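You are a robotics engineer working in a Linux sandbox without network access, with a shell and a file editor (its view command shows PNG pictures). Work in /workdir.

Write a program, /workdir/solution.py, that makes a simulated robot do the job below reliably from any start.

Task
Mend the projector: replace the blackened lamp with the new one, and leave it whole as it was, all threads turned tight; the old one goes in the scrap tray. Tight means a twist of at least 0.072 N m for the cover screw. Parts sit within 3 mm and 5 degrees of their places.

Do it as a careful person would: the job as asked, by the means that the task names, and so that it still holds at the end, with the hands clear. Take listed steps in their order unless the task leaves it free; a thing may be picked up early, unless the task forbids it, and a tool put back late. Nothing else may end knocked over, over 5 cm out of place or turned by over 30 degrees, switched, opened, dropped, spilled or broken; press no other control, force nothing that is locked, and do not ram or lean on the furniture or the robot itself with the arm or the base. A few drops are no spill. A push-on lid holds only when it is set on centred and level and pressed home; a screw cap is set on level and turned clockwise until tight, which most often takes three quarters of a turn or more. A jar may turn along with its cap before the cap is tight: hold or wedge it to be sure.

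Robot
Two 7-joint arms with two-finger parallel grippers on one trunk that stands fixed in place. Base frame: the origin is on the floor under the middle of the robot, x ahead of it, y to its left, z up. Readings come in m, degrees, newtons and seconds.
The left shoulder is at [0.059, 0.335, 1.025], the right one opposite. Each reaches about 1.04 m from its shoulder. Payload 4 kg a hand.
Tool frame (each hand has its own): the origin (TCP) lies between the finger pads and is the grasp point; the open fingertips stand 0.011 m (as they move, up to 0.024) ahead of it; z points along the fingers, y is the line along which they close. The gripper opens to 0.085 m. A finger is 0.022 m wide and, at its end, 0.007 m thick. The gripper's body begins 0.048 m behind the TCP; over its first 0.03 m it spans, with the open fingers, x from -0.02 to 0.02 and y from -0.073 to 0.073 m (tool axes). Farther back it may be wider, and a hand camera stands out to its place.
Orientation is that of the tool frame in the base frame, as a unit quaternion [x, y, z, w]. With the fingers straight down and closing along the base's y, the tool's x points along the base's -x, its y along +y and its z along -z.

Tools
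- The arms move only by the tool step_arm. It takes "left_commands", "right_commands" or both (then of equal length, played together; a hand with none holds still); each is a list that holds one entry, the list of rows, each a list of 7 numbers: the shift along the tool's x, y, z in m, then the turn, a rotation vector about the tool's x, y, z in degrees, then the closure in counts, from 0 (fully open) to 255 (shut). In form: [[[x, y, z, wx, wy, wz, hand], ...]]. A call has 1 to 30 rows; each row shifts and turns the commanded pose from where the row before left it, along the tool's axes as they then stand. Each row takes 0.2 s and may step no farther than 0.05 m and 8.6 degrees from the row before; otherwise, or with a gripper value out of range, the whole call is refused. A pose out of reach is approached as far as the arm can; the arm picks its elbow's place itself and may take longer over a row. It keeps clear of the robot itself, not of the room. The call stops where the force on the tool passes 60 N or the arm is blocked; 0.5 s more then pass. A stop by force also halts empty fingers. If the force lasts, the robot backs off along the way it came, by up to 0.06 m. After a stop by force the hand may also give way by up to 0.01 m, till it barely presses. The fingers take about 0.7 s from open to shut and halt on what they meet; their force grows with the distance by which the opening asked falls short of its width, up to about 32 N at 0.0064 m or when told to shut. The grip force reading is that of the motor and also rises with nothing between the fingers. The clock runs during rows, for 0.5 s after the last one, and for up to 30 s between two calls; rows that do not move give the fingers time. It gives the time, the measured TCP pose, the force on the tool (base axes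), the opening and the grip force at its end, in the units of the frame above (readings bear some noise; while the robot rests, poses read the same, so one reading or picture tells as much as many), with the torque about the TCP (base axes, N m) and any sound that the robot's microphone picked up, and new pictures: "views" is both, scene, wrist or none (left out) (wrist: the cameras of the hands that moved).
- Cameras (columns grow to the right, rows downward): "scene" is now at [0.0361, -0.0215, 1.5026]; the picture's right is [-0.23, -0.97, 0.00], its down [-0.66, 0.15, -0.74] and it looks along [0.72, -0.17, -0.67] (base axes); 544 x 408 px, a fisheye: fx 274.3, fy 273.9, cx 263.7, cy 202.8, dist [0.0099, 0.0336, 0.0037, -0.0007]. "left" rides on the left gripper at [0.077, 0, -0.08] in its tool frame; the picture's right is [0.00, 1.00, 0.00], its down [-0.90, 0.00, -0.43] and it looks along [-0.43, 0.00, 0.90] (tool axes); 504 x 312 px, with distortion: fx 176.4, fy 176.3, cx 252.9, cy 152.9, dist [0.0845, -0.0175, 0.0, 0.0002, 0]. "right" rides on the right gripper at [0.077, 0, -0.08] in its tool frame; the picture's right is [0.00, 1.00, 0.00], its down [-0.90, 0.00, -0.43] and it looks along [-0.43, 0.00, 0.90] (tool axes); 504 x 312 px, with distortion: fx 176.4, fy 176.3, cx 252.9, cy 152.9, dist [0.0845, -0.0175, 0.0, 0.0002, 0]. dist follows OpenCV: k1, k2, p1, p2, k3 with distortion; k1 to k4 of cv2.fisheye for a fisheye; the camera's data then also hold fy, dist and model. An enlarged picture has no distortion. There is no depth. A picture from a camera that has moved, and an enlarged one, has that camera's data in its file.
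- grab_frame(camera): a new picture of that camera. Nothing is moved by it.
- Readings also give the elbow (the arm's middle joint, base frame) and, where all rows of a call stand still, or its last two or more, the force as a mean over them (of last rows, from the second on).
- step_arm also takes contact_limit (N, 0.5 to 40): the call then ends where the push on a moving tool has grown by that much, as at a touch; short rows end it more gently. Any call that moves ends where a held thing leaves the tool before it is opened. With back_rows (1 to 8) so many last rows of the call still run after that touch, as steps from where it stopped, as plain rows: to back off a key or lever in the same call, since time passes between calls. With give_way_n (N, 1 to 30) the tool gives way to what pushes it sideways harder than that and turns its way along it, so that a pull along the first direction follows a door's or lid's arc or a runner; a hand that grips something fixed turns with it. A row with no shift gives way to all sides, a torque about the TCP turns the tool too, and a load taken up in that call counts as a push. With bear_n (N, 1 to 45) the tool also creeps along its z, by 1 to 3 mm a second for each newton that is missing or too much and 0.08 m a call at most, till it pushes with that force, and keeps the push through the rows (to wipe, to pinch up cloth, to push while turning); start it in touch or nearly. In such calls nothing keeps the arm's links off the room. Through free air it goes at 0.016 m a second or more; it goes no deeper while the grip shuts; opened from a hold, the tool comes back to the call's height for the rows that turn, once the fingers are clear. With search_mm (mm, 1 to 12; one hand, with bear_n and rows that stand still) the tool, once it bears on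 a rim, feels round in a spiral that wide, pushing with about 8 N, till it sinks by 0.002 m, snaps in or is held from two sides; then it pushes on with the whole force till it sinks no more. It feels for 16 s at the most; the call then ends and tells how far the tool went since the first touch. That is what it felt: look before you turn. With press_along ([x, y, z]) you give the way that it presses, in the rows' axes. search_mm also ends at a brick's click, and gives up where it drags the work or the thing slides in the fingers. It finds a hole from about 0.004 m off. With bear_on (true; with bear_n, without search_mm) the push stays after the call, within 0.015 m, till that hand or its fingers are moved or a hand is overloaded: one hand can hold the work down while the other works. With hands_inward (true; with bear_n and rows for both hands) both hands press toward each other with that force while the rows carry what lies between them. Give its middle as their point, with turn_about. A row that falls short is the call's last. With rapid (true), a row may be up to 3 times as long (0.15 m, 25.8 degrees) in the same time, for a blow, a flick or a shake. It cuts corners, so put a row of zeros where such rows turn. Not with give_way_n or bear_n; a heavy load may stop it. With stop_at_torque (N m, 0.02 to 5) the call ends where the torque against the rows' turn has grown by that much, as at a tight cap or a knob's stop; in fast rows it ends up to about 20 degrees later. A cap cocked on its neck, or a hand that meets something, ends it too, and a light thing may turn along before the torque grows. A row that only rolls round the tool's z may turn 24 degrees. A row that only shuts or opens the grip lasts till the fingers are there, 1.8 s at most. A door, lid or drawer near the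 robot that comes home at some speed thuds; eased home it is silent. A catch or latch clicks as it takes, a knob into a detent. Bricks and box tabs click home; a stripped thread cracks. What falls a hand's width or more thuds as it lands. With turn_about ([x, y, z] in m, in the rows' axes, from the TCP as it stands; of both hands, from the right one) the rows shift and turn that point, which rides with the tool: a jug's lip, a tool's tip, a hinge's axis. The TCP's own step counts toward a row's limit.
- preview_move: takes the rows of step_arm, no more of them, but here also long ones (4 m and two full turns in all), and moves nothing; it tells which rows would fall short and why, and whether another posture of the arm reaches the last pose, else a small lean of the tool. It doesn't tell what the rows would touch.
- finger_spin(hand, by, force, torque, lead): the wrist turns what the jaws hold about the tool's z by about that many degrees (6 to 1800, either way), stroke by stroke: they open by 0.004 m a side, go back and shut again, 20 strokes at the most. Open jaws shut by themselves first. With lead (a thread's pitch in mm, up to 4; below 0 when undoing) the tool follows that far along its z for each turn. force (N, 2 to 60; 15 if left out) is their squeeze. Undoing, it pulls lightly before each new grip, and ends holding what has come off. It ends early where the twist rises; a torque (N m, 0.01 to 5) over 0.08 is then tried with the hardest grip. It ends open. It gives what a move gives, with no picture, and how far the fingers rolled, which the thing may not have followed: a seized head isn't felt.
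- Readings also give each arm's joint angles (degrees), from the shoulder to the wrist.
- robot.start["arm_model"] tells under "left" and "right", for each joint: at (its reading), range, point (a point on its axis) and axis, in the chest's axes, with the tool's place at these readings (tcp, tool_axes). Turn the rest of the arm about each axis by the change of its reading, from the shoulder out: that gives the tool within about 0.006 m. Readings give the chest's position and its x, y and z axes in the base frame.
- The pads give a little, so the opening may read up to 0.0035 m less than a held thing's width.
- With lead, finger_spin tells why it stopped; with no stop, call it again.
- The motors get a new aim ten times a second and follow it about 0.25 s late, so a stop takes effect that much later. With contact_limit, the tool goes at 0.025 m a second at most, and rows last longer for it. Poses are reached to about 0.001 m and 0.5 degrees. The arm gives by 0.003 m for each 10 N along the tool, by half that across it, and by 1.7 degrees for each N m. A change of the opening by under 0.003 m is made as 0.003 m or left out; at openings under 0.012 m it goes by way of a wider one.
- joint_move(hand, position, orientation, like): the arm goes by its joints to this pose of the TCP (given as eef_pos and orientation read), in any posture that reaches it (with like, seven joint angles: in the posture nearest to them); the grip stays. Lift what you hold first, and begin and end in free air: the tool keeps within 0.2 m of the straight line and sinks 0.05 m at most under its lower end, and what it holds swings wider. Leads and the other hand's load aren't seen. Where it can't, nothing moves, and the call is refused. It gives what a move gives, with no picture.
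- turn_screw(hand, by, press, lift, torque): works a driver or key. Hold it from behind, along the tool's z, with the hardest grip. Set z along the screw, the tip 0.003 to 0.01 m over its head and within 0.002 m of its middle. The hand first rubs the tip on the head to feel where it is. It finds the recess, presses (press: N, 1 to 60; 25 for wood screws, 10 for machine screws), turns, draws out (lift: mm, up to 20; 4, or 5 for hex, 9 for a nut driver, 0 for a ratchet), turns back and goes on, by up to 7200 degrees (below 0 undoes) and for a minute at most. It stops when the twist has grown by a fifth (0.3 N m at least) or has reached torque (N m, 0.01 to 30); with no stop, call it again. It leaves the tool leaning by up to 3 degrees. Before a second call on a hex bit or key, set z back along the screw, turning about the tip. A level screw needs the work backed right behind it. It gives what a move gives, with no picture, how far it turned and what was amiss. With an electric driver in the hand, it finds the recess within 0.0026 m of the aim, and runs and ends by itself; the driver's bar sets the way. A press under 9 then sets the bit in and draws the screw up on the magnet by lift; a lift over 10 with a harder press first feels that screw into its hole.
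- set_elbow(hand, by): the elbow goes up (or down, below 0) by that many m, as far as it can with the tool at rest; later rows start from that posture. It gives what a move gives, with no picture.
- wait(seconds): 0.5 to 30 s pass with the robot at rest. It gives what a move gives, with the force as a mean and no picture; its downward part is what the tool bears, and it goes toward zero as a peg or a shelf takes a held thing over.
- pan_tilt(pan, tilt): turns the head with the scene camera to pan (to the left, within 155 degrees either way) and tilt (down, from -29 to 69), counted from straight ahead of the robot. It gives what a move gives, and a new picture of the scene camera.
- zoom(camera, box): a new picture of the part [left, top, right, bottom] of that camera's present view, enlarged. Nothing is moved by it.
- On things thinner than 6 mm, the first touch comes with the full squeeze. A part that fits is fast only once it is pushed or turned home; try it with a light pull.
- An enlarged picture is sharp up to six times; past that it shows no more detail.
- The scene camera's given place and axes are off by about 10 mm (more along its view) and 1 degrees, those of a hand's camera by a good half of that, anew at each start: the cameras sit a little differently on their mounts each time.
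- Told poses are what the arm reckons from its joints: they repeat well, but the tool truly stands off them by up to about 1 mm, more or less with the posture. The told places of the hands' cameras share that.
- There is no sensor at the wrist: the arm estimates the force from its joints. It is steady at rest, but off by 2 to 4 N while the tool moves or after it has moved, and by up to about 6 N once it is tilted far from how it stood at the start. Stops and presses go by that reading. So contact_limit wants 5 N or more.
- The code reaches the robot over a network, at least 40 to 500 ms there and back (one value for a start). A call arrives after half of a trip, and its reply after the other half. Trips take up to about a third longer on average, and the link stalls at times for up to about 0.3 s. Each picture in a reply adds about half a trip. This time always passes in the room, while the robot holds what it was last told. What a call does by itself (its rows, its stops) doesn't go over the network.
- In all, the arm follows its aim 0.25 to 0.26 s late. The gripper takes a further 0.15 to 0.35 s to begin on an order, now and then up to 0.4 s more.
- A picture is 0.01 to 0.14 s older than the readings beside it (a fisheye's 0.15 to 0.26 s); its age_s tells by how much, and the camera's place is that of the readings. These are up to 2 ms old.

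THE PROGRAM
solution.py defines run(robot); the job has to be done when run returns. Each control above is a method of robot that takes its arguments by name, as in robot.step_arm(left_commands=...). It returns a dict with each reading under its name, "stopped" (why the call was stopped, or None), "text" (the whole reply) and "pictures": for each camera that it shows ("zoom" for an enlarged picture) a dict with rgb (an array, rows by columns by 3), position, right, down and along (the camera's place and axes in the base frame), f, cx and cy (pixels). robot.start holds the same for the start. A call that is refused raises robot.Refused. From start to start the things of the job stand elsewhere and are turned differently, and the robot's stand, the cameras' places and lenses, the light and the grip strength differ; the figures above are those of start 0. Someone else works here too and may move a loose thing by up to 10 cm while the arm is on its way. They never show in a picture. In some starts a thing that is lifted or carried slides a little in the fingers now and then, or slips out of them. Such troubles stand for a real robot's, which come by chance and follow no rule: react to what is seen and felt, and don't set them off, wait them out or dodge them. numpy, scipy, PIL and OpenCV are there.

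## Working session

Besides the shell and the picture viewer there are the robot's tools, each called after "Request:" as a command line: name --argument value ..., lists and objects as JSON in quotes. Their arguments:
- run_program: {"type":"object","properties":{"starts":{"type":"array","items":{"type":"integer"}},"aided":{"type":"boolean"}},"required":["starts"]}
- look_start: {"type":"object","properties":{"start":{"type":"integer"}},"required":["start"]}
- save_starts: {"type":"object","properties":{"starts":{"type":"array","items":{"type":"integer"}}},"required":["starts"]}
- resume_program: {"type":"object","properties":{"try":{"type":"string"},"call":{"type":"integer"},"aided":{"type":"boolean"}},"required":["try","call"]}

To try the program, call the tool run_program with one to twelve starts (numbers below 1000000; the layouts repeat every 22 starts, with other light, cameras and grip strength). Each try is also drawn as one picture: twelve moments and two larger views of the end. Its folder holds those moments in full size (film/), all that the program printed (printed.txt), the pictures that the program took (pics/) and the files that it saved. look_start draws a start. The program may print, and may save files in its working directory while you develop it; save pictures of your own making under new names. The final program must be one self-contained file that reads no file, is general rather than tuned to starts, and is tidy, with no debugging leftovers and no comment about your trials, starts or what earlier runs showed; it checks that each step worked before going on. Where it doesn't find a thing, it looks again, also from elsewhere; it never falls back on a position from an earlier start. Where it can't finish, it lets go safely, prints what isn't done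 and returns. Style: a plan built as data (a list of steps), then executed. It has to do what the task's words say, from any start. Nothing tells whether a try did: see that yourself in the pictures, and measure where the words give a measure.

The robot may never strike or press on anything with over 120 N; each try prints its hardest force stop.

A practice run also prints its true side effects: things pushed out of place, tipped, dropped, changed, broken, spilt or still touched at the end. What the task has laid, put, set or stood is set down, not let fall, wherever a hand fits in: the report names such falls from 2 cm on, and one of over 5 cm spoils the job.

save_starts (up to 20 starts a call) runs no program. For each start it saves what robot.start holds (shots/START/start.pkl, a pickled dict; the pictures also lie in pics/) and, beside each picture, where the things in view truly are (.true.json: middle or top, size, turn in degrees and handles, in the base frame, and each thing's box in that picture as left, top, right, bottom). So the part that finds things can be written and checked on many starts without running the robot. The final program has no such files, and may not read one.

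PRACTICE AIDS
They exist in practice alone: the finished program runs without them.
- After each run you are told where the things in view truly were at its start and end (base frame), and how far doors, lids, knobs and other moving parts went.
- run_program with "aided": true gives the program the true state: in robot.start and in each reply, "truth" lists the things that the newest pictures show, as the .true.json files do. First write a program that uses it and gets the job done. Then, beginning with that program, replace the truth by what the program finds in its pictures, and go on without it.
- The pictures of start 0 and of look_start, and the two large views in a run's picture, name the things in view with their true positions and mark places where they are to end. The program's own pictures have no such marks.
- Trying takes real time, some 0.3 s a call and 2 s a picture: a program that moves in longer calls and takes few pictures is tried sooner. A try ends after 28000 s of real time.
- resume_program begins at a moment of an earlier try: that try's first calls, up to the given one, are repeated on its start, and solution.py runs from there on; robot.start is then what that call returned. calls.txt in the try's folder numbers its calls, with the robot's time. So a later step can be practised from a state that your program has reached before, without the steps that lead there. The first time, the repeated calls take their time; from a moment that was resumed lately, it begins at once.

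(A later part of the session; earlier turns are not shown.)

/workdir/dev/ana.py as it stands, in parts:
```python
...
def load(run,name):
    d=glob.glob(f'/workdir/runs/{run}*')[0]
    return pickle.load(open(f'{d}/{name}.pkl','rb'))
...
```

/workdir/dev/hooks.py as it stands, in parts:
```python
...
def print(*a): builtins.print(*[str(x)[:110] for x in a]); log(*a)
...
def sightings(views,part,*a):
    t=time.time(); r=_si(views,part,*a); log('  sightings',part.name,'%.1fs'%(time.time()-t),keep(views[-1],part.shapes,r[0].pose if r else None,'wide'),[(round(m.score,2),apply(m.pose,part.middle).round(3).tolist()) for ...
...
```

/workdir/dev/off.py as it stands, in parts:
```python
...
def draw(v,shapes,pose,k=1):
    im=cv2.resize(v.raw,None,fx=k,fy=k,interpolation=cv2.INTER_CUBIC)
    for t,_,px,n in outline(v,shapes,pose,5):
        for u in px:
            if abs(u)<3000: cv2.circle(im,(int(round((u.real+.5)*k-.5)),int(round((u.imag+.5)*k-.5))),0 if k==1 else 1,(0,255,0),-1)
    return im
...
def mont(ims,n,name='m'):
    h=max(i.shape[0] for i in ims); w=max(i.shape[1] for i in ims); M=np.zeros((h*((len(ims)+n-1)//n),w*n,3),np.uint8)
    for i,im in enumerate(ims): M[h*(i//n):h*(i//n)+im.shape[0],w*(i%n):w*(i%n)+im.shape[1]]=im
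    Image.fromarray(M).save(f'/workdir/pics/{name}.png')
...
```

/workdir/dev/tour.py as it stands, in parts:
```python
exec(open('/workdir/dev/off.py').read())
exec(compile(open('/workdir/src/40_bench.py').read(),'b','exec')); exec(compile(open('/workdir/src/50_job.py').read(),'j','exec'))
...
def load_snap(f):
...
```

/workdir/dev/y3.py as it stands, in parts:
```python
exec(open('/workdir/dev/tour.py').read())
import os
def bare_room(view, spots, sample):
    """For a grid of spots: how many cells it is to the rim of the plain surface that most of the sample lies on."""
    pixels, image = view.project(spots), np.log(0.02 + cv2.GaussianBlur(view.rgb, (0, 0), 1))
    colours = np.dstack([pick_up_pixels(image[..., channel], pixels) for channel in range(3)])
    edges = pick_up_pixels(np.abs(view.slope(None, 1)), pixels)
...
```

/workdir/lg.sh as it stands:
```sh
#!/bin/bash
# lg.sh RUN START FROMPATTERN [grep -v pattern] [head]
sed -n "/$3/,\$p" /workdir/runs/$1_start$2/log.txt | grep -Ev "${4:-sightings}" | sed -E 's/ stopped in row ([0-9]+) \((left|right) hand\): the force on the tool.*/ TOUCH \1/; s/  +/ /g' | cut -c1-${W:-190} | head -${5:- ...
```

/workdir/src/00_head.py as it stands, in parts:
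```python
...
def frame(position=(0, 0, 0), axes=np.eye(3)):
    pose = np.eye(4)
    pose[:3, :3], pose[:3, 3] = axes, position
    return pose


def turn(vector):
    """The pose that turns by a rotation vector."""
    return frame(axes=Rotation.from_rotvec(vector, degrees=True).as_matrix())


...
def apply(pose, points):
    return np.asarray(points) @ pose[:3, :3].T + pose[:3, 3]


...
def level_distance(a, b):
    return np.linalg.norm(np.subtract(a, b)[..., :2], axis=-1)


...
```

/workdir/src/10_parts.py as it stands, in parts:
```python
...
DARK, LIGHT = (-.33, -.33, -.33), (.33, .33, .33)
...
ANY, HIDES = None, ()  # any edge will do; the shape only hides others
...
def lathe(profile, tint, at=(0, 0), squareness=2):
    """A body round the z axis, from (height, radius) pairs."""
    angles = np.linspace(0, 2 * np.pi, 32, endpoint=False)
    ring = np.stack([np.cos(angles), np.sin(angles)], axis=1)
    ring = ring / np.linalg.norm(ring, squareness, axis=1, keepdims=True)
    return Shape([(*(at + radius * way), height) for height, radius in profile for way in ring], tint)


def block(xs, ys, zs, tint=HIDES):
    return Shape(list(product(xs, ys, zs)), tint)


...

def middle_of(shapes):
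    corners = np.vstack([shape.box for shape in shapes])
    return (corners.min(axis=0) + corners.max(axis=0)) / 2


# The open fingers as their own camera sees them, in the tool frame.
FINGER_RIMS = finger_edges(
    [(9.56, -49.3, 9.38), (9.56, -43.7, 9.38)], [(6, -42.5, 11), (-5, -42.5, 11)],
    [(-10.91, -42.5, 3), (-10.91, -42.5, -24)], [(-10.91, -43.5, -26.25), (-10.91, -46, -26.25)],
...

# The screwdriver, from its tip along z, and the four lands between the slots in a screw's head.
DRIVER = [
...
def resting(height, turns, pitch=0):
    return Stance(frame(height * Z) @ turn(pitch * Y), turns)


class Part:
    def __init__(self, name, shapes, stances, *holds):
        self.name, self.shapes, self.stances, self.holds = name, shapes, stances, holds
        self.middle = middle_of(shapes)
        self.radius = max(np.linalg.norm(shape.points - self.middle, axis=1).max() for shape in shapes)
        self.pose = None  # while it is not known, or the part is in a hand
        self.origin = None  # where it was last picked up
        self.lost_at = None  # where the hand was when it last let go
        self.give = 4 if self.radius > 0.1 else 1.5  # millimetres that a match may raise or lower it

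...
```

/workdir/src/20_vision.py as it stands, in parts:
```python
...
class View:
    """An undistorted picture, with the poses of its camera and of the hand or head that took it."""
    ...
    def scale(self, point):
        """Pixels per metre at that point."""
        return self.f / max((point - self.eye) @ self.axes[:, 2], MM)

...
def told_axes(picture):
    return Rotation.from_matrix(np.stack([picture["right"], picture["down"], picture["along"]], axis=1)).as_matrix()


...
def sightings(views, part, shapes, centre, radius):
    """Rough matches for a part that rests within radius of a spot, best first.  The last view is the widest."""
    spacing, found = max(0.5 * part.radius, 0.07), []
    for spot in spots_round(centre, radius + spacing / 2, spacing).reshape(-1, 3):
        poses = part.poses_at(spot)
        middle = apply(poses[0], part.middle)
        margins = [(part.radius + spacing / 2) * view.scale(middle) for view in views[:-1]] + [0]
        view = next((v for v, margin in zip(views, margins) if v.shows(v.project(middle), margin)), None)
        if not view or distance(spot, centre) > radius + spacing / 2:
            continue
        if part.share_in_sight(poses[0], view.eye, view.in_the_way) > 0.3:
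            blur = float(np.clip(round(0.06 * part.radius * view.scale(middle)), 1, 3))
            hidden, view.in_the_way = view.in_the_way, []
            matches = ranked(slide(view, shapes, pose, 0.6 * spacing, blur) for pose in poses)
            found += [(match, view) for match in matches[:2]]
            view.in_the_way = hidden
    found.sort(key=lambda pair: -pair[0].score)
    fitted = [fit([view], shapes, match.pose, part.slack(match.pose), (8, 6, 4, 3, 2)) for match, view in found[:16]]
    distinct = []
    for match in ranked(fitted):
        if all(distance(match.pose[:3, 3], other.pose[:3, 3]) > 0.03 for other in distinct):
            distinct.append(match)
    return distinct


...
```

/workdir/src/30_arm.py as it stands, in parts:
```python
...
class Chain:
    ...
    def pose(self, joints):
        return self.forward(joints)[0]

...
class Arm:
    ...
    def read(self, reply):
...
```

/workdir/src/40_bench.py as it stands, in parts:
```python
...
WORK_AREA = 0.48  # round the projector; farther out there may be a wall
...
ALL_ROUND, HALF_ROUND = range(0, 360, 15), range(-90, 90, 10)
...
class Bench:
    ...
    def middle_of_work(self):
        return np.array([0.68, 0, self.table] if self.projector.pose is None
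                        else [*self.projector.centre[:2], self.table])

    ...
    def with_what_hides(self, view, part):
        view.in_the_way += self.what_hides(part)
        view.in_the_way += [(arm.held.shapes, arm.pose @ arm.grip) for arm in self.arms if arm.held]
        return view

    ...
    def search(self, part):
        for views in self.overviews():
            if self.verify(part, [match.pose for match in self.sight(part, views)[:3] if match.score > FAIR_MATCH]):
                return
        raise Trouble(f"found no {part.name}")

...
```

View /workdir/start0/pics/000_scene.png

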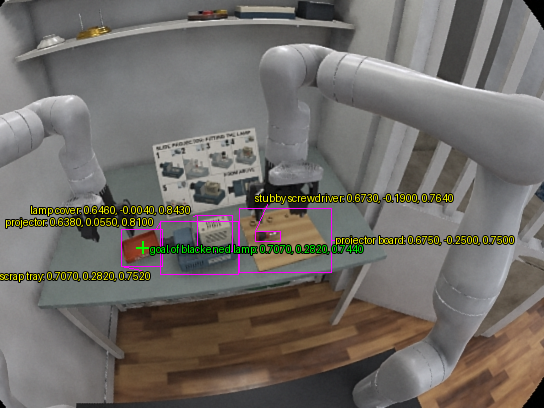

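```bash
cd /workdir && python3 dev/b2.py; python3 dev/b4.py
```

```text
0 [ 0.76 -0.29] [ 0.77 -0.33] lamp [-75. 120.] drv [-60.   4.] 0 left[] right[0, 5, 10, 15, 20, 25, 30, 35, 40, 45]
1 [0.88 0.3 ] [0.91 0.26] lamp [-102.  123.] drv [-60.   5.] 0 left[25, 30, 35, 40, 45] right[]
2 [ 0.74 -0.21] [ 0.74 -0.26] lamp [-117.  194.] drv [-60.   5.] 0 left[] right[5, 10, 15, 20, 25, 30, 35, 40, 45]
3 [ 0.81 -0.31] [ 0.8  -0.36] lamp [-85. 117.] drv [-60.   5.] 0 left[] right[5, 10, 15, 20, 25, 30, 35, 40, 45]
4 [ 0.81 -0.3 ] [ 0.82 -0.34] lamp [-112.  109.] drv [-61.   4.] 0 left[] right[10, 15, 20, 25, 30, 35, 40, 45]
5 [ 0.78 -0.3 ] [ 0.78 -0.34] lamp [-54. 103.] drv [-60.   5.] 0 left[] right[5, 10, 15, 20, 25, 30, 35, 40, 45]
6 [ 0.77 -0.21] [ 0.77 -0.25] lamp [-107.   56.] drv [-61.   5.] 0 left[45] right[15, 20, 25, 30, 35, 40, 45]
7 [ 0.77 -0.29] [ 0.77 -0.34] lamp [-81. 122.] drv [-60.   5.] 0 left[] right[0, 5, 10, 15, 20, 25, 30, 35, 40, 45]
8 [ 0.74 -0.28] [ 0.74 -0.32] lamp [-68.  69.] drv [-60.   5.] 0 left[] right[0, 5, 10, 15, 20, 25, 30, 35, 40, 45]
9 [ 0.75 -0.2 ] [ 0.75 -0.24] lamp [-100.  143.] drv [-60.   5.] 0 left[45] right[0, 5, 10, 15, 20, 25, 30, 35, 40, 45]
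10 [0.89 0.32] [0.93 0.3 ] lamp [-88. 179.] drv [-61.   5.] 0 left[30, 35, 40, 45] right[]
11 [ 0.75 -0.25] [ 0.75 -0.3 ] lamp [-56.  92.] drv [-60.   5.] 0 left[] right[10, 15, 20, 25, 30, 35, 40, 45]
12 [ 0.77 -0.31] [ 0.77 -0.35] lamp [-115.   78.] drv [-60.   5.] 0 left[] right[0, 5, 10, 15, 20, 25, 30, 35, 40, 45]
13 [ 0.74 -0.2 ] [ 0.74 -0.24] lamp [-109.  -55.] drv [-60.   5.] 0 left[40, 45] right[20, 25, 30, 35, 40, 45]
14 [ 0.81 -0.32] [ 0.81 -0.36] lamp [-90.  84.] drv [-60.   5.] 0 left[] right[5, 10, 15, 20, 25, 30, 35, 40, 45]
15 [ 0.75 -0.26] [ 0.75 -0.31] lamp [-75. 117.] drv [-60.   6.] 0 left[] right[0, 5, 10, 15, 20, 25, 30, 35, 40, 45]
16 [0.9  0.31] [0.93 0.28] lamp [-113.  -74.] drv [-61.   5.] 0 left[30, 35, 40, 45] right[]
17 [ 0.77 -0.31] [ 0.77 -0.35] lamp [-103.   55.] drv [-60.   4.] 0 left[] right[0, 5, 10, 15, 20, 25, 30, 35, 40, 45]
18 [ 0.76 -0.21] [ 0.76 -0.26] lamp [-130.  173.] drv [-60.   5.] 0 left[] right[5, 10, 15, 20, 25, 30, 35, 40, 45]
19 [ 0.75 -0.3 ] [ 0.75 -0.34] lamp [-69. 159.] drv [-60.   5.] 0 left[] right[0, 5, 10, 15, 20, 25, 30, 35, 40, 45]
20 [ 0.74 -0.43] [ 0.74 -0.47] lamp [-75. 170.] drv [-60.   6.] 0 left[] right[5, 10, 15, 20, 25, 30, 35, 40, 45]
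21 [ 0.75 -0.19] [ 0.75 -0.24] lamp [-77.  59.] drv [-60.   5.] 0 left[40, 45] right[15, 20, 25, 30, 35, 40, 45]
12
[-87.4  -18.    49.65  94.65  84.85  13.75   8.9    6.75   2.55  10.6 ]
[0.83, 0.74, 0.76, 0.82, 0.78, 0.74, 0.75, 0.8, 0.78, 0.76, 0.72, 0.72]
```

View /workdir/pics/m.png

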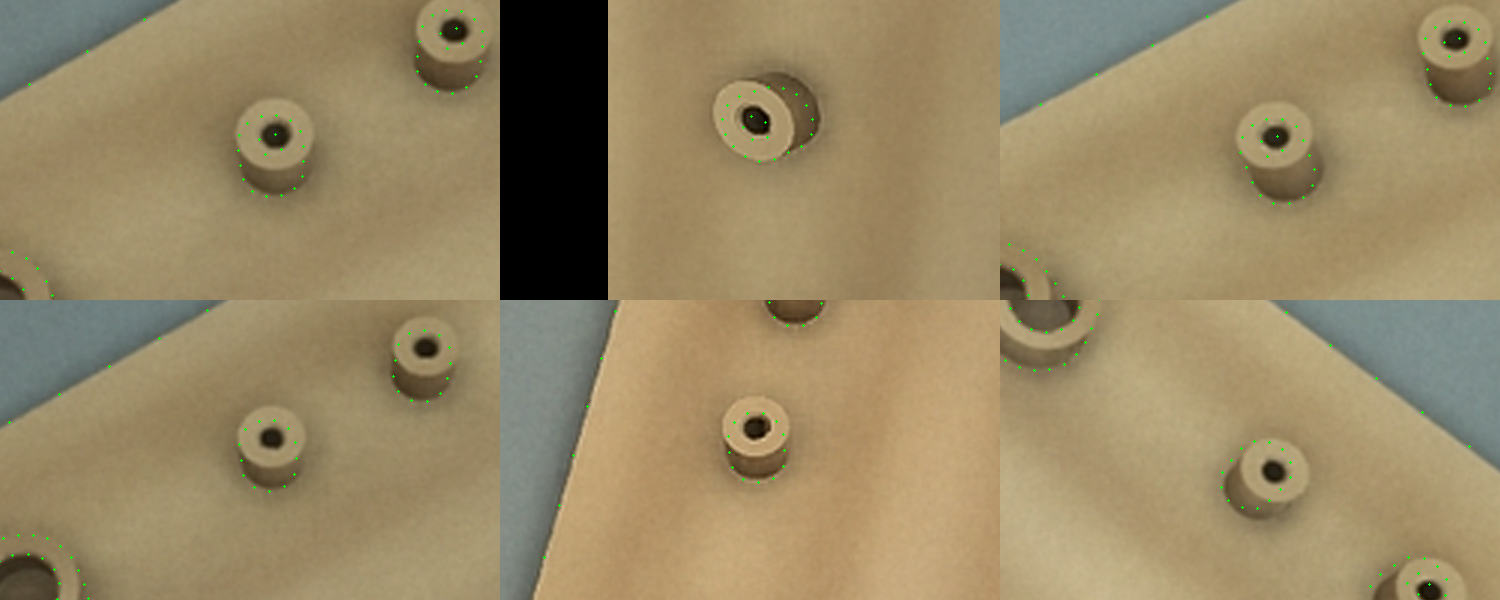

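```bash
cd /workdir && ls runs/050_start0/pics | head -20; cat runs/050_start0/pics/$(ls runs/050_start0/pics | grep json | sed -n 12p); echo; head -30 runs/050_start0/calls.txt; cat dev/ed.py; nproc
```

```text
000_left.json
000_left.png
000_right.json
000_right.png
000_scene.json
000_scene.png
003_zoom.json
003_zoom.png
004_zoom.json
004_zoom.png
006_zoom.json
006_zoom.png
007_zoom.json
007_zoom.png
008_zoom.json
008_zoom.png
009_zoom.json
009_zoom.png
010_scene.json
010_scene.png
{"position": [0.0314, 0.003, 1.4913], "right": [0.0346, -0.9994, 0.0], "down": [-0.7588, -0.0262, -0.6508], "along": [0.6504, 0.0225, -0.7592], "f": 703.1, "cx": 522.2, "cy": 289.2, "age_s": 0.203}
1 1.8 s step_arm
2 4.5 s step_arm
3 4.7 s zoom
4 5.3 s zoom
5 5.6 s zoom
6 6.0 s zoom
7 6.4 s zoom
8 6.8 s zoom
9 8.4 s pan_tilt
10 8.7 s zoom
11 9.0 s zoom
12 9.4 s zoom
13 9.7 s zoom
14 13.0 s pan_tilt
15 13.3 s zoom
16 13.6 s zoom
17 14.0 s zoom
18 14.3 s zoom
19 35.0 s step_arm
20 35.3 s zoom
21 35.8 s zoom
22 39.1 s step_arm
23 40.4 s pan_tilt
24 40.8 s zoom
25 42.3 s pan_tilt
26 42.7 s zoom
27 43.0 s zoom
28 43.3 s zoom
29 43.7 s zoom
30 46.0 s pan_tilt
def sub(f,a,b,n=1):
    f='/workdir/src/'+f; s=open(f).read(); assert s.count(a)>=1,(f,a); assert n==0 or s.count(a)==1,('many',f,a); open(f,'w').write(s.replace(a,b))
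def between(f,a,b,new):
    f='/workdir/src/'+f; s=open(f).read(); i=s.index(a); k=len(s) if b is None else s.index(b,i+1); open(f,'w').write(s[:i]+new+s[k:])
H,P,V,A,B,J,L='00_head.py 10_parts.py 20_vision.py 30_arm.py 40_bench.py 50_job.py 60_plan.py'.split()
2
```

```bash
cd /workdir && W=170 ./lg.sh 049 0 'STEP 1 ' 'xxx' 40
```

```text
 4 c8 STEP 1 find the projector, the scrap tray, the screwdriver and the new lamp real 6
 8 c13 sightings leaflet 8.9s v001 [(0.99, [0.929, -0.018, 0.868]), (0.64, [0.396, -0.071, 0.885]), (0.5, [1.182, -0.338, 0.882])] 
 13 c18 sightings projector 77.9s v002 [(0.82, [0.635, 0.058, 0.805]), (0.4, [0.655, 0.111, 0.823]), (0.39, [0.517, 0.053, 0.823])] err [ -3. 2.4 -10.5] yaw -84.2/-82.0 t
 34 c20 examine left projector v003 score 0.97 [ 0.6465 -0.0039 0.8077] d 0.40 err [ 0.3 -0. 0.5] yaw -82.1/-82.0 tilt 0.0/0
 34 c21 examine left projector v004 score 0.98 [ 0.6464 -0.0037 0.8079] d 0.40 err [0.3 0.3 0.7] yaw -82.1/-82.0 tilt 0.0/0
 39 c24 head v005 [ 0.7 -12.4 -10.2] [-0.06 0.1 -1.3 ] 0.84
 41 c29 sightings leaflet 0.8s v006 [(0.99, [0.942, -0.013, 0.875]), (0.56, [0.415, 0.1, 0.876]), (0.49, [0.437, 0.062, 0.876])] 
 44 c34 sightings scrap tray 5.8s v007 [(0.99, [0.708, 0.283, 0.752]), (0.61, [0.623, -0.329, 0.753]), (0.53, [0.741, -0.295, 0.753])] err [ 0.9 1.4 -0.4] yaw -71.9/-72.0
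 53 c37 examine left scrap tray v008 score 0.99 [0.7088 0.2807 0.7375] d 0.32 err [ 1.8 -1.3 -2. ] yaw -71.9/-72.0 tilt 0.0/0
 53 c38 examine left scrap tray v009 score 0.99 [0.7092 0.2804 0.7361] d 0.32 err [ 2.2 -1.6 -3.4] yaw -71.8/-72.0 tilt 0.0/0
 60 c45 sightings screwdriver 11.1s v010 [(0.88, [0.671, -0.188, 0.761]), (0.54, [0.769, -0.217, 0.762]), (0.52, [0.718, 0.226, 0.761])] err [-1.9 1.2 0.3] yaw 97.3/-84.0
 71 c48 examine right screwdriver v011 score 0.80 [ 0.6758 -0.2375 0.7567] d 0.26 err [-1.9 -0.7 0.9] yaw 95.8/-84.0 tilt 83.5/0
 71 c49 examine right screwdriver v012 score 0.80 [ 0.6757 -0.2376 0.7567] d 0.26 err [-2.1 -0.8 0.9] yaw 95.8/-84.0 tilt 83.5/0
 78 c56 sightings new lamp 3.7s v013 [(0.77, [0.807, -0.165, 0.755]), (0.57, [0.175, 0.04, 0.755]), (0.44, [0.774, -0.188, 0.755])] err [ 19.7 -2. -21.4] yaw -6.6/168.0 t
 88 c59 examine right new lamp v014 score 0.76 [ 0.7868 -0.1626 0.747 ] d 0.25 err [-0.2 0.4 -0.5] yaw 0.0/168.0 tilt 0.0/0
 88 c60 examine right new lamp v015 score 0.79 [ 0.7867 -0.1629 0.7474] d 0.25 err [-0.3 0.1 -0.1] yaw 0.0/168.0 tilt 0.0/0
 88 c60 STEP 2 slide the projector within reach real 181
 88 c60 STEP 3 stand the new lamp within reach real 181
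 88 c60 STEP 4 break the cover screws loose real 182
 88 c60 plan projector cost 1.5 right [ 0.6686 -0.0963 0.9467] tilt 10 posture [ 0.676 50.638 79.848 74.611]
 94 c64 examine right projector v016 score 0.99 [ 0.6456 -0.0037 0.8067] d 0.24 err [-0.5 0.2 -0.5] yaw -82.1/-82.0 tilt 0.0/0
 94 c65 slots 0 v017 score 0.85 bearing 8.0 off [-0. 0.5] true [8.0] [(-82.0, 0, 0.887, [0.5, -0.2])]
 94 c65 plan projector cost 1.1 right [ 0.6281 -0.0282 0.9456] tilt 10 posture [ 0.662 48.145 75.946 68.006]
 100 c69 examine right projector v018 score 0.98 [ 0.6455 -0.0039 0.8068] d 0.23 err [-0.7 0.1 -0.4] yaw -82.1/-82.0 tilt 0.0/0
 100 c70 slots 1 v019 score 0.86 bearing 7.5 off [ 0.2 -0.6] true [8.0] [(-82.0, 0, 0.887, [0.4, -0.2])]
 100 c70 plan screwdriver cost 1.2 right [ 0.6679 -0.1611 0.7793] tilt 15 posture [ 0.654 62.184 68.158 -113.491]
 109 c74 examine right screwdriver v020 score 0.78 [ 0.6767 -0.236 0.7556] d 0.21 err [-0.9 0.8 -0.2] yaw 95.6/-84.0 tilt 83.5/0
 125 c84 taken screwdriver w 0.0356 g 32.0 j [35.8, 59.3, 36.7, 51.7, -16.3, 77.9, -94.5]
 125 c85 grip screwdriver v021 sc 0.86 moved [ 0.1 -0.2 -0.5] turn [-0. 0.5 0.2] w 0.0356 new err [-1. 0.6 -0.6] yaw 95.4/-84.0 tilt 84.0/0
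 125 c85 swing right 0 radial 26 gate 2 merit 50 entry 2 start -13 angle 55 w 0.0356 tilt 69
 129 c86 REFUSED joint_move it found no way there; nothing moved
 132 c87 JOINT_MOVE [18.0, 55.9, 11.0, 16.2, -19.0, 98.1, -95.4]
 134 c88 JOINT_MOVE [11.5, 54.2, -1.3, 28.3, -34.1, 75.1, -89.0]
 136 c89 JOINT_MOVE [4.4, 52.9, -16.3, 39.5, -46.6, 52.5, -83.3]
 138 c90 JOINT_MOVE [-2.0, 50.9, -29.4, 51.2, -60.8, 30.1, -77.2]
 140 c91 JOINT_MOVE [-8.8, 49.0, -43.5, 62.9, -74.0, 8.0, -71.1]
 142 c92 JOINT_MOVE [-15.8, 46.7, -57.9, 75.3, -84.8, -14.3, -67.4]
 144 c93 JOINT_MOVE [-23.6, 44.6, -73.7, 87.5, -97.7, -37.0, -60.8]
 146 c94 JOINT_MOVE [-32.5, 42.9, -91.7, 99.2, -110.1, -61.1, -52.9]
 148 c96 examine right projector v022 score 0.98 [ 0.6458 -0.0031 0.8069] d 0.27 err [-0.4 0.8 -0.3] yaw -82.1/-82.0 tilt 0.0/0
```

```bash
cd /workdir && cp -r src src_old_050 && cat > /tmp/e.py <<'EOF'
import sys; sys.path.insert(0,'/workdir/dev'); from ed import *
sub(P,'''def middle_of(shapes):
    corners = np.vstack([shape.box for shape in shapes])
    return (corners.min(axis=0) + corners.max(axis=0)) / 2
''','''def middle_of(shapes):
    corners = np.vstack([shape.box for shape in shapes])
    return (corners.min(axis=0) + corners.max(axis=0)) / 2


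def radius_of(shapes):
    return np.linalg.norm(np.vstack([shape.points for shape in shapes]) - middle_of(shapes), axis=1).max()
''')
sub(P,'''        self.middle = middle_of(shapes)
        self.radius = max(np.linalg.norm(shape.points - self.middle, axis=1).max() for shape in shapes)
''','''        self.middle, self.radius = middle_of(shapes), radius_of(shapes)
''')
sub(P,'''# The screwdriver, from its tip along z''','''# The two hollow pegs for the screws, from between their tops, and the rest of the board that they stand on.
PEG_SPOTS = [(-22.5, 0), (22.5, 0)]
PEGS = [lathe([(-12, 7.2), (0, 7.2)], ANY, at) for at in PEG_SPOTS]
BOARD = [block((-207, 63), (-215, 45), [-12], ANY),
         *[shape for at in ((-159.5, 0), (-90, 0)) for shape in (lathe([(-12, 13.8), (0, 13.8)], ANY, at),
                                                                lathe([(0, 8.9)], DARK, at))]]

# The screwdriver, from its tip along z''')
sub(V,'''    spacing, found = max(0.5 * part.radius, 0.07), []
''','''    size, found = radius_of(shapes), []
    spacing = max(0.5 * size, 0.07)
''')
sub(V,"margins = [(part.radius + spacing / 2)","margins = [(size + spacing / 2)")
sub(V,"round(0.06 * part.radius * view.scale(middle))","round(0.06 * size * view.scale(middle))")
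EOF
python3 /tmp/e.py; cat > dev/b5.py <<'EOF'
exec(open('/workdir/dev/tour.py').read())
import json,re
LAY=pickle.load(open('/workdir/dev/lay.pkl','rb'))
def head_views(d,job):
    # the first overview after the second leaflet sighting
    log=open(d+'/log.txt').read(); c=int(re.search(r'c(\d+) +sightings scrap tray',log).group(1)); vs=[]
    for k in range(c-3,c+1):
        p=json.load(open(d+'/pics/%03d_zoom.json'%k)); p['rgb']=np.array(Image.open(d+'/pics/%03d_zoom.png'%k).convert('RGB'))
        v=View(p,frame(p['position'],told_axes(p)),job.head.mount); v.raw=p['rgb']; vs.append(v)
    return vs
pegs=Part("screw pegs",PEGS,[resting(0.02,ALL_ROUND)])
HO=[lathe([(0,2.55)],DARK,at) for at in PEG_SPOTS]
ims=[]
for d in sorted(glob.glob('/workdir/runs/04[79]_*')):
    n=int(d.split('start')[1])
    try: job=load_snap(glob.glob(d+'/snap_02*')[0]); vs=head_views(d,job)
    except Exception as e: print(d,e); continue
    b=LAY[n%22]['projector board']; true=apply(frame([*b['centre'][:2],.76])@turn(b['yaw']*Z),[.072,.085,0])
    vs=[job.with_what_hides(v,pegs) for v in vs]; t=time.time()
    r=sightings(vs,pegs,PEGS+HO+BOARD,job.middle_of_work(),WORK_AREA+0.05)
    print(d[-12:],'%.1fs'%(time.time()-t),'out %.2f'%level_distance(true,job.middle_of_work()),[(round(m.score,2),round(1000*level_distance(m.pose[:3,3],true))) for m in r[:6]],flush=True)
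    ims.append(cv2.resize(draw(vs[-1],PEGS+BOARD,r[0].pose),None,fx=.7,fy=.7))
mont(ims,5)
EOF
python3 dev/b5.py
```

```text
/workdir/runs/047_start0 [Errno 2] No such file or directory: '/workdir/runs/047_start0/pics/032_zoom.json'
/workdir/runs/047_start1 [Errno 2] No such file or directory: '/workdir/runs/047_start1/pics/035_zoom.json'
/workdir/runs/047_start12 [Errno 2] No such file or directory: '/workdir/runs/047_start12/pics/032_zoom.json'
/workdir/runs/047_start13 [Errno 2] No such file or directory: '/workdir/runs/047_start13/pics/032_zoom.json'
/workdir/runs/047_start18 [Errno 2] No such file or directory: '/workdir/runs/047_start18/pics/034_zoom.json'
/workdir/runs/047_start19 [Errno 2] No such file or directory: '/workdir/runs/047_start19/pics/032_zoom.json'
/workdir/runs/047_start2 [Errno 2] No such file or directory: '/workdir/runs/047_start2/pics/033_zoom.json'
/workdir/runs/047_start20 [Errno 2] No such file or directory: '/workdir/runs/047_start20/pics/034_zoom.json'
/workdir/runs/047_start21 [Errno 2] No such file or directory: '/workdir/runs/047_start21/pics/032_zoom.json'
/workdir/runs/047_start3 [Errno 2] No such file or directory: '/workdir/runs/047_start3/pics/032_zoom.json'
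/workdir/runs/047_start5 [Errno 2] No such file or directory: '/workdir/runs/047_start5/pics/032_zoom.json'
/workdir/runs/047_start8 [Errno 2] No such file or directory: '/workdir/runs/047_start8/pics/032_zoom.json'
/workdir/runs/049_start0 [Errno 2] No such file or directory: '/workdir/runs/049_start0/pics/032_zoom.json'
/workdir/runs/049_start10 [Errno 2] No such file or directory: '/workdir/runs/049_start10/pics/035_zoom.json'
/workdir/runs/049_start11 [Errno 2] No such file or directory: '/workdir/runs/049_start11/pics/034_zoom.json'
/workdir/runs/049_start14 [Errno 2] No such file or directory: '/workdir/runs/049_start14/pics/032_zoom.json'
/workdir/runs/049_start15 [Errno 2] No such file or directory: '/workdir/runs/049_start15/pics/032_zoom.json'
/workdir/runs/049_start16 [Errno 2] No such file or directory: '/workdir/runs/049_start16/pics/035_zoom.json'
/workdir/runs/049_start17 [Errno 2] No such file or directory: '/workdir/runs/049_start17/pics/032_zoom.json'
/workdir/runs/049_start20 [Errno 2] No such file or directory: '/workdir/runs/049_start20/pics/034_zoom.json'
/workdir/runs/049_start4 [Errno 2] No such file or directory: '/workdir/runs/049_start4/pics/032_zoom.json'
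/workdir/runs/049_start6 [Errno 2] No such file or directory: '/workdir/runs/049_start6/pics/034_zoom.json'
/workdir/runs/049_start7 [Errno 2] No such file or directory: '/workdir/runs/049_start7/pics/032_zoom.json'
/workdir/runs/049_start9 [Errno 2] No such file or directory: '/workdir/runs/049_start9/pics/032_zoom.json'Traceback (most recent call last):
  File "/workdir/dev/b5.py", line 23, in <module>
    mont(ims,5)
    ~~~~^^^^^^^
  File "<string>", line 16, in mont
ValueError: max() iterable argument is empty
```

```bash
cd /workdir && for d in runs/04[5-9]*_start0 runs/050_start0; do echo $d $(ls $d/pics | wc -l); done; ls runs/050_start0/pics | tr '\n' ' ' | cut -c1-900; df -h . | tail -1; du -sh runs
```

```text
runs/047_start0 234
runs/048_start0 40
runs/049_start0 246
runs/050_start0 190
000_left.json 000_left.png 000_right.json 000_right.png 000_scene.json 000_scene.png 003_zoom.json 003_zoom.png 004_zoom.json 004_zoom.png 006_zoom.json 006_zoom.png 007_zoom.json 007_zoom.png 008_zoom.json 008_zoom.png 009_zoom.json 009_zoom.png 010_scene.json 010_scene.png 011_zoom.json 011_zoom.png 012_zoom.json 012_zoom.png 013_zoom.json 013_zoom.png 014_zoom.json 014_zoom.png 015_scene.json 015_scene.png 016_zoom.json 016_zoom.png 017_zoom.json 017_zoom.png 018_zoom.json 018_zoom.png 019_zoom.json 019_zoom.png 022_zoom.json 022_zoom.png 023_zoom.json 023_zoom.png 025_scene.json 025_scene.png 026_zoom.json 026_zoom.png 027_scene.json 027_scene.png 028_zoom.json 028_zoom.png 029_zoom.json 029_zoom.png 030_zoom.json 030_zoom.png 031_zoom.json 031_zoom.png 032_scene.json 032_scene.png 033_zoom.json 033_zoom.png 034_zoom.json 034_zoom.png 035_zoom.json 035_zoom.png 036_zoom.json 036_zoom
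/dev/vda        252G  8.2G   74G  10% /
6.7G	runs
```

```bash
cd /workdir && python3 - <<'EOF'
s=open('dev/b5.py').read()
a=s.index("    log=open"); b=s.index("        p=json.load")
s=s[:a]+'''    import os
    ks=[int(os.path.basename(f)[:3]) for f in sorted(glob.glob(d+'/pics/*_scene.json'))[1:]]
    ks=[k for k in ks if all(os.path.exists(d+'/pics/%03d_zoom.json'%(k+i)) and json.load(open(d+'/pics/%03d_zoom.json'%(k+i)))['position'][2]>1.35 for i in(1,2,3,4))]; vs=[]
    for k in range(ks[3]+1,ks[3]+5):
'''+s[b:]
open('dev/b5.py','w').write(s)
EOF
python3 dev/b5.py
```

```text
s/047_start0 3.6s out 0.39 [(0.76, 2), (0.73, 223), (0.67, 158), (0.44, 946), (0.4, 955), (0.38, 164)]
s/047_start1 3.9s out 0.40 [(0.8, 3), (0.7, 160), (0.69, 224), (0.46, 333), (0.41, 452), (0.4, 712)]
/047_start12 3.6s out 0.41 [(0.76, 2), (0.71, 222), (0.67, 158), (0.39, 524), (0.36, 162), (0.22, 236)]
/047_start13 3.3s out 0.37 [(0.78, 3), (0.7, 222), (0.64, 156), (0.56, 150), (0.45, 76), (0.36, 169)]
/047_start18 3.6s out 0.42 [(0.78, 5), (0.7, 222), (0.63, 159), (0.59, 150)]
/047_start19 3.7s out 0.39 [(0.76, 2), (0.71, 221), (0.64, 158), (0.43, 584), (0.34, 535), (0.33, 162)]
s/047_start2 3.4s out 0.41 [(0.78, 3), (0.71, 224), (0.64, 158), (0.58, 151), (0.51, 78), (0.42, 171)]
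/047_start20 3.3s out 0.40 [(0.74, 2), (0.71, 221), (0.63, 155), (0.51, 153), (0.3, 1010), (0.03, 511)]
/047_start21 3.4s out 0.36 [(0.76, 2), (0.7, 221), (0.57, 151), (0.54, 462), (0.53, 153), (0.32, 171)]
s/047_start3 3.5s out 0.41 [(0.74, 1), (0.71, 222), (0.6, 156), (0.42, 540), (0.41, 571), (0.4, 163)]
s/047_start5 3.4s out 0.38 [(0.8, 2), (0.72, 222), (0.7, 582), (0.64, 156), (0.4, 198), (0.4, 163)]
s/047_start8 3.7s out 0.41 [(0.83, 3), (0.71, 222), (0.67, 158), (0.36, 162), (0.32, 198)]
s/049_start0 3.4s out 0.39 [(0.77, 3), (0.73, 559), (0.72, 223), (0.67, 159), (0.43, 945), (0.39, 954)]
/049_start10 3.7s out 0.41 [(0.83, 2), (0.68, 223), (0.65, 157), (0.41, 482), (0.32, 317), (0.31, 170)]
/049_start11 3.3s out 0.37 [(0.75, 2), (0.71, 222), (0.6, 159), (0.57, 153), (0.51, 316), (0.49, 466)]
/049_start14 3.4s out 0.42 [(0.84, 4), (0.71, 224), (0.67, 160), (0.39, 985), (0.36, 165)]
/049_start15 3.5s out 0.41 [(0.77, 4), (0.7, 218), (0.66, 154), (0.43, 264), (0.37, 331), (0.33, 160)]
/049_start16 3.4s out 0.40 [(0.83, 4), (0.7, 221), (0.64, 157), (0.49, 299), (0.36, 161), (0.34, 359)]
/049_start17 3.5s out 0.38 [(0.77, 159), (0.73, 3), (0.73, 222), (0.39, 218), (0.35, 161)]
/049_start20 3.4s out 0.40 [(0.73, 2), (0.71, 221), (0.62, 157), (0.57, 153), (0.42, 264), (0.3, 1010)]
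s/049_start4 3.6s out 0.41 [(0.79, 6), (0.73, 225), (0.64, 161), (0.38, 163), (0.35, 202), (0.33, 109)]
s/049_start6 3.4s out 0.38 [(0.76, 2), (0.69, 223), (0.68, 156), (0.56, 154), (0.41, 333)]
s/049_start7 3.5s out 0.39 [(0.74, 2), (0.72, 222), (0.67, 155), (0.47, 439), (0.33, 165)]
s/049_start9 3.6s out 0.39 [(0.79, 2), (0.71, 222), (0.61, 156), (0.56, 152), (0.44, 83), (0.41, 168)]
```

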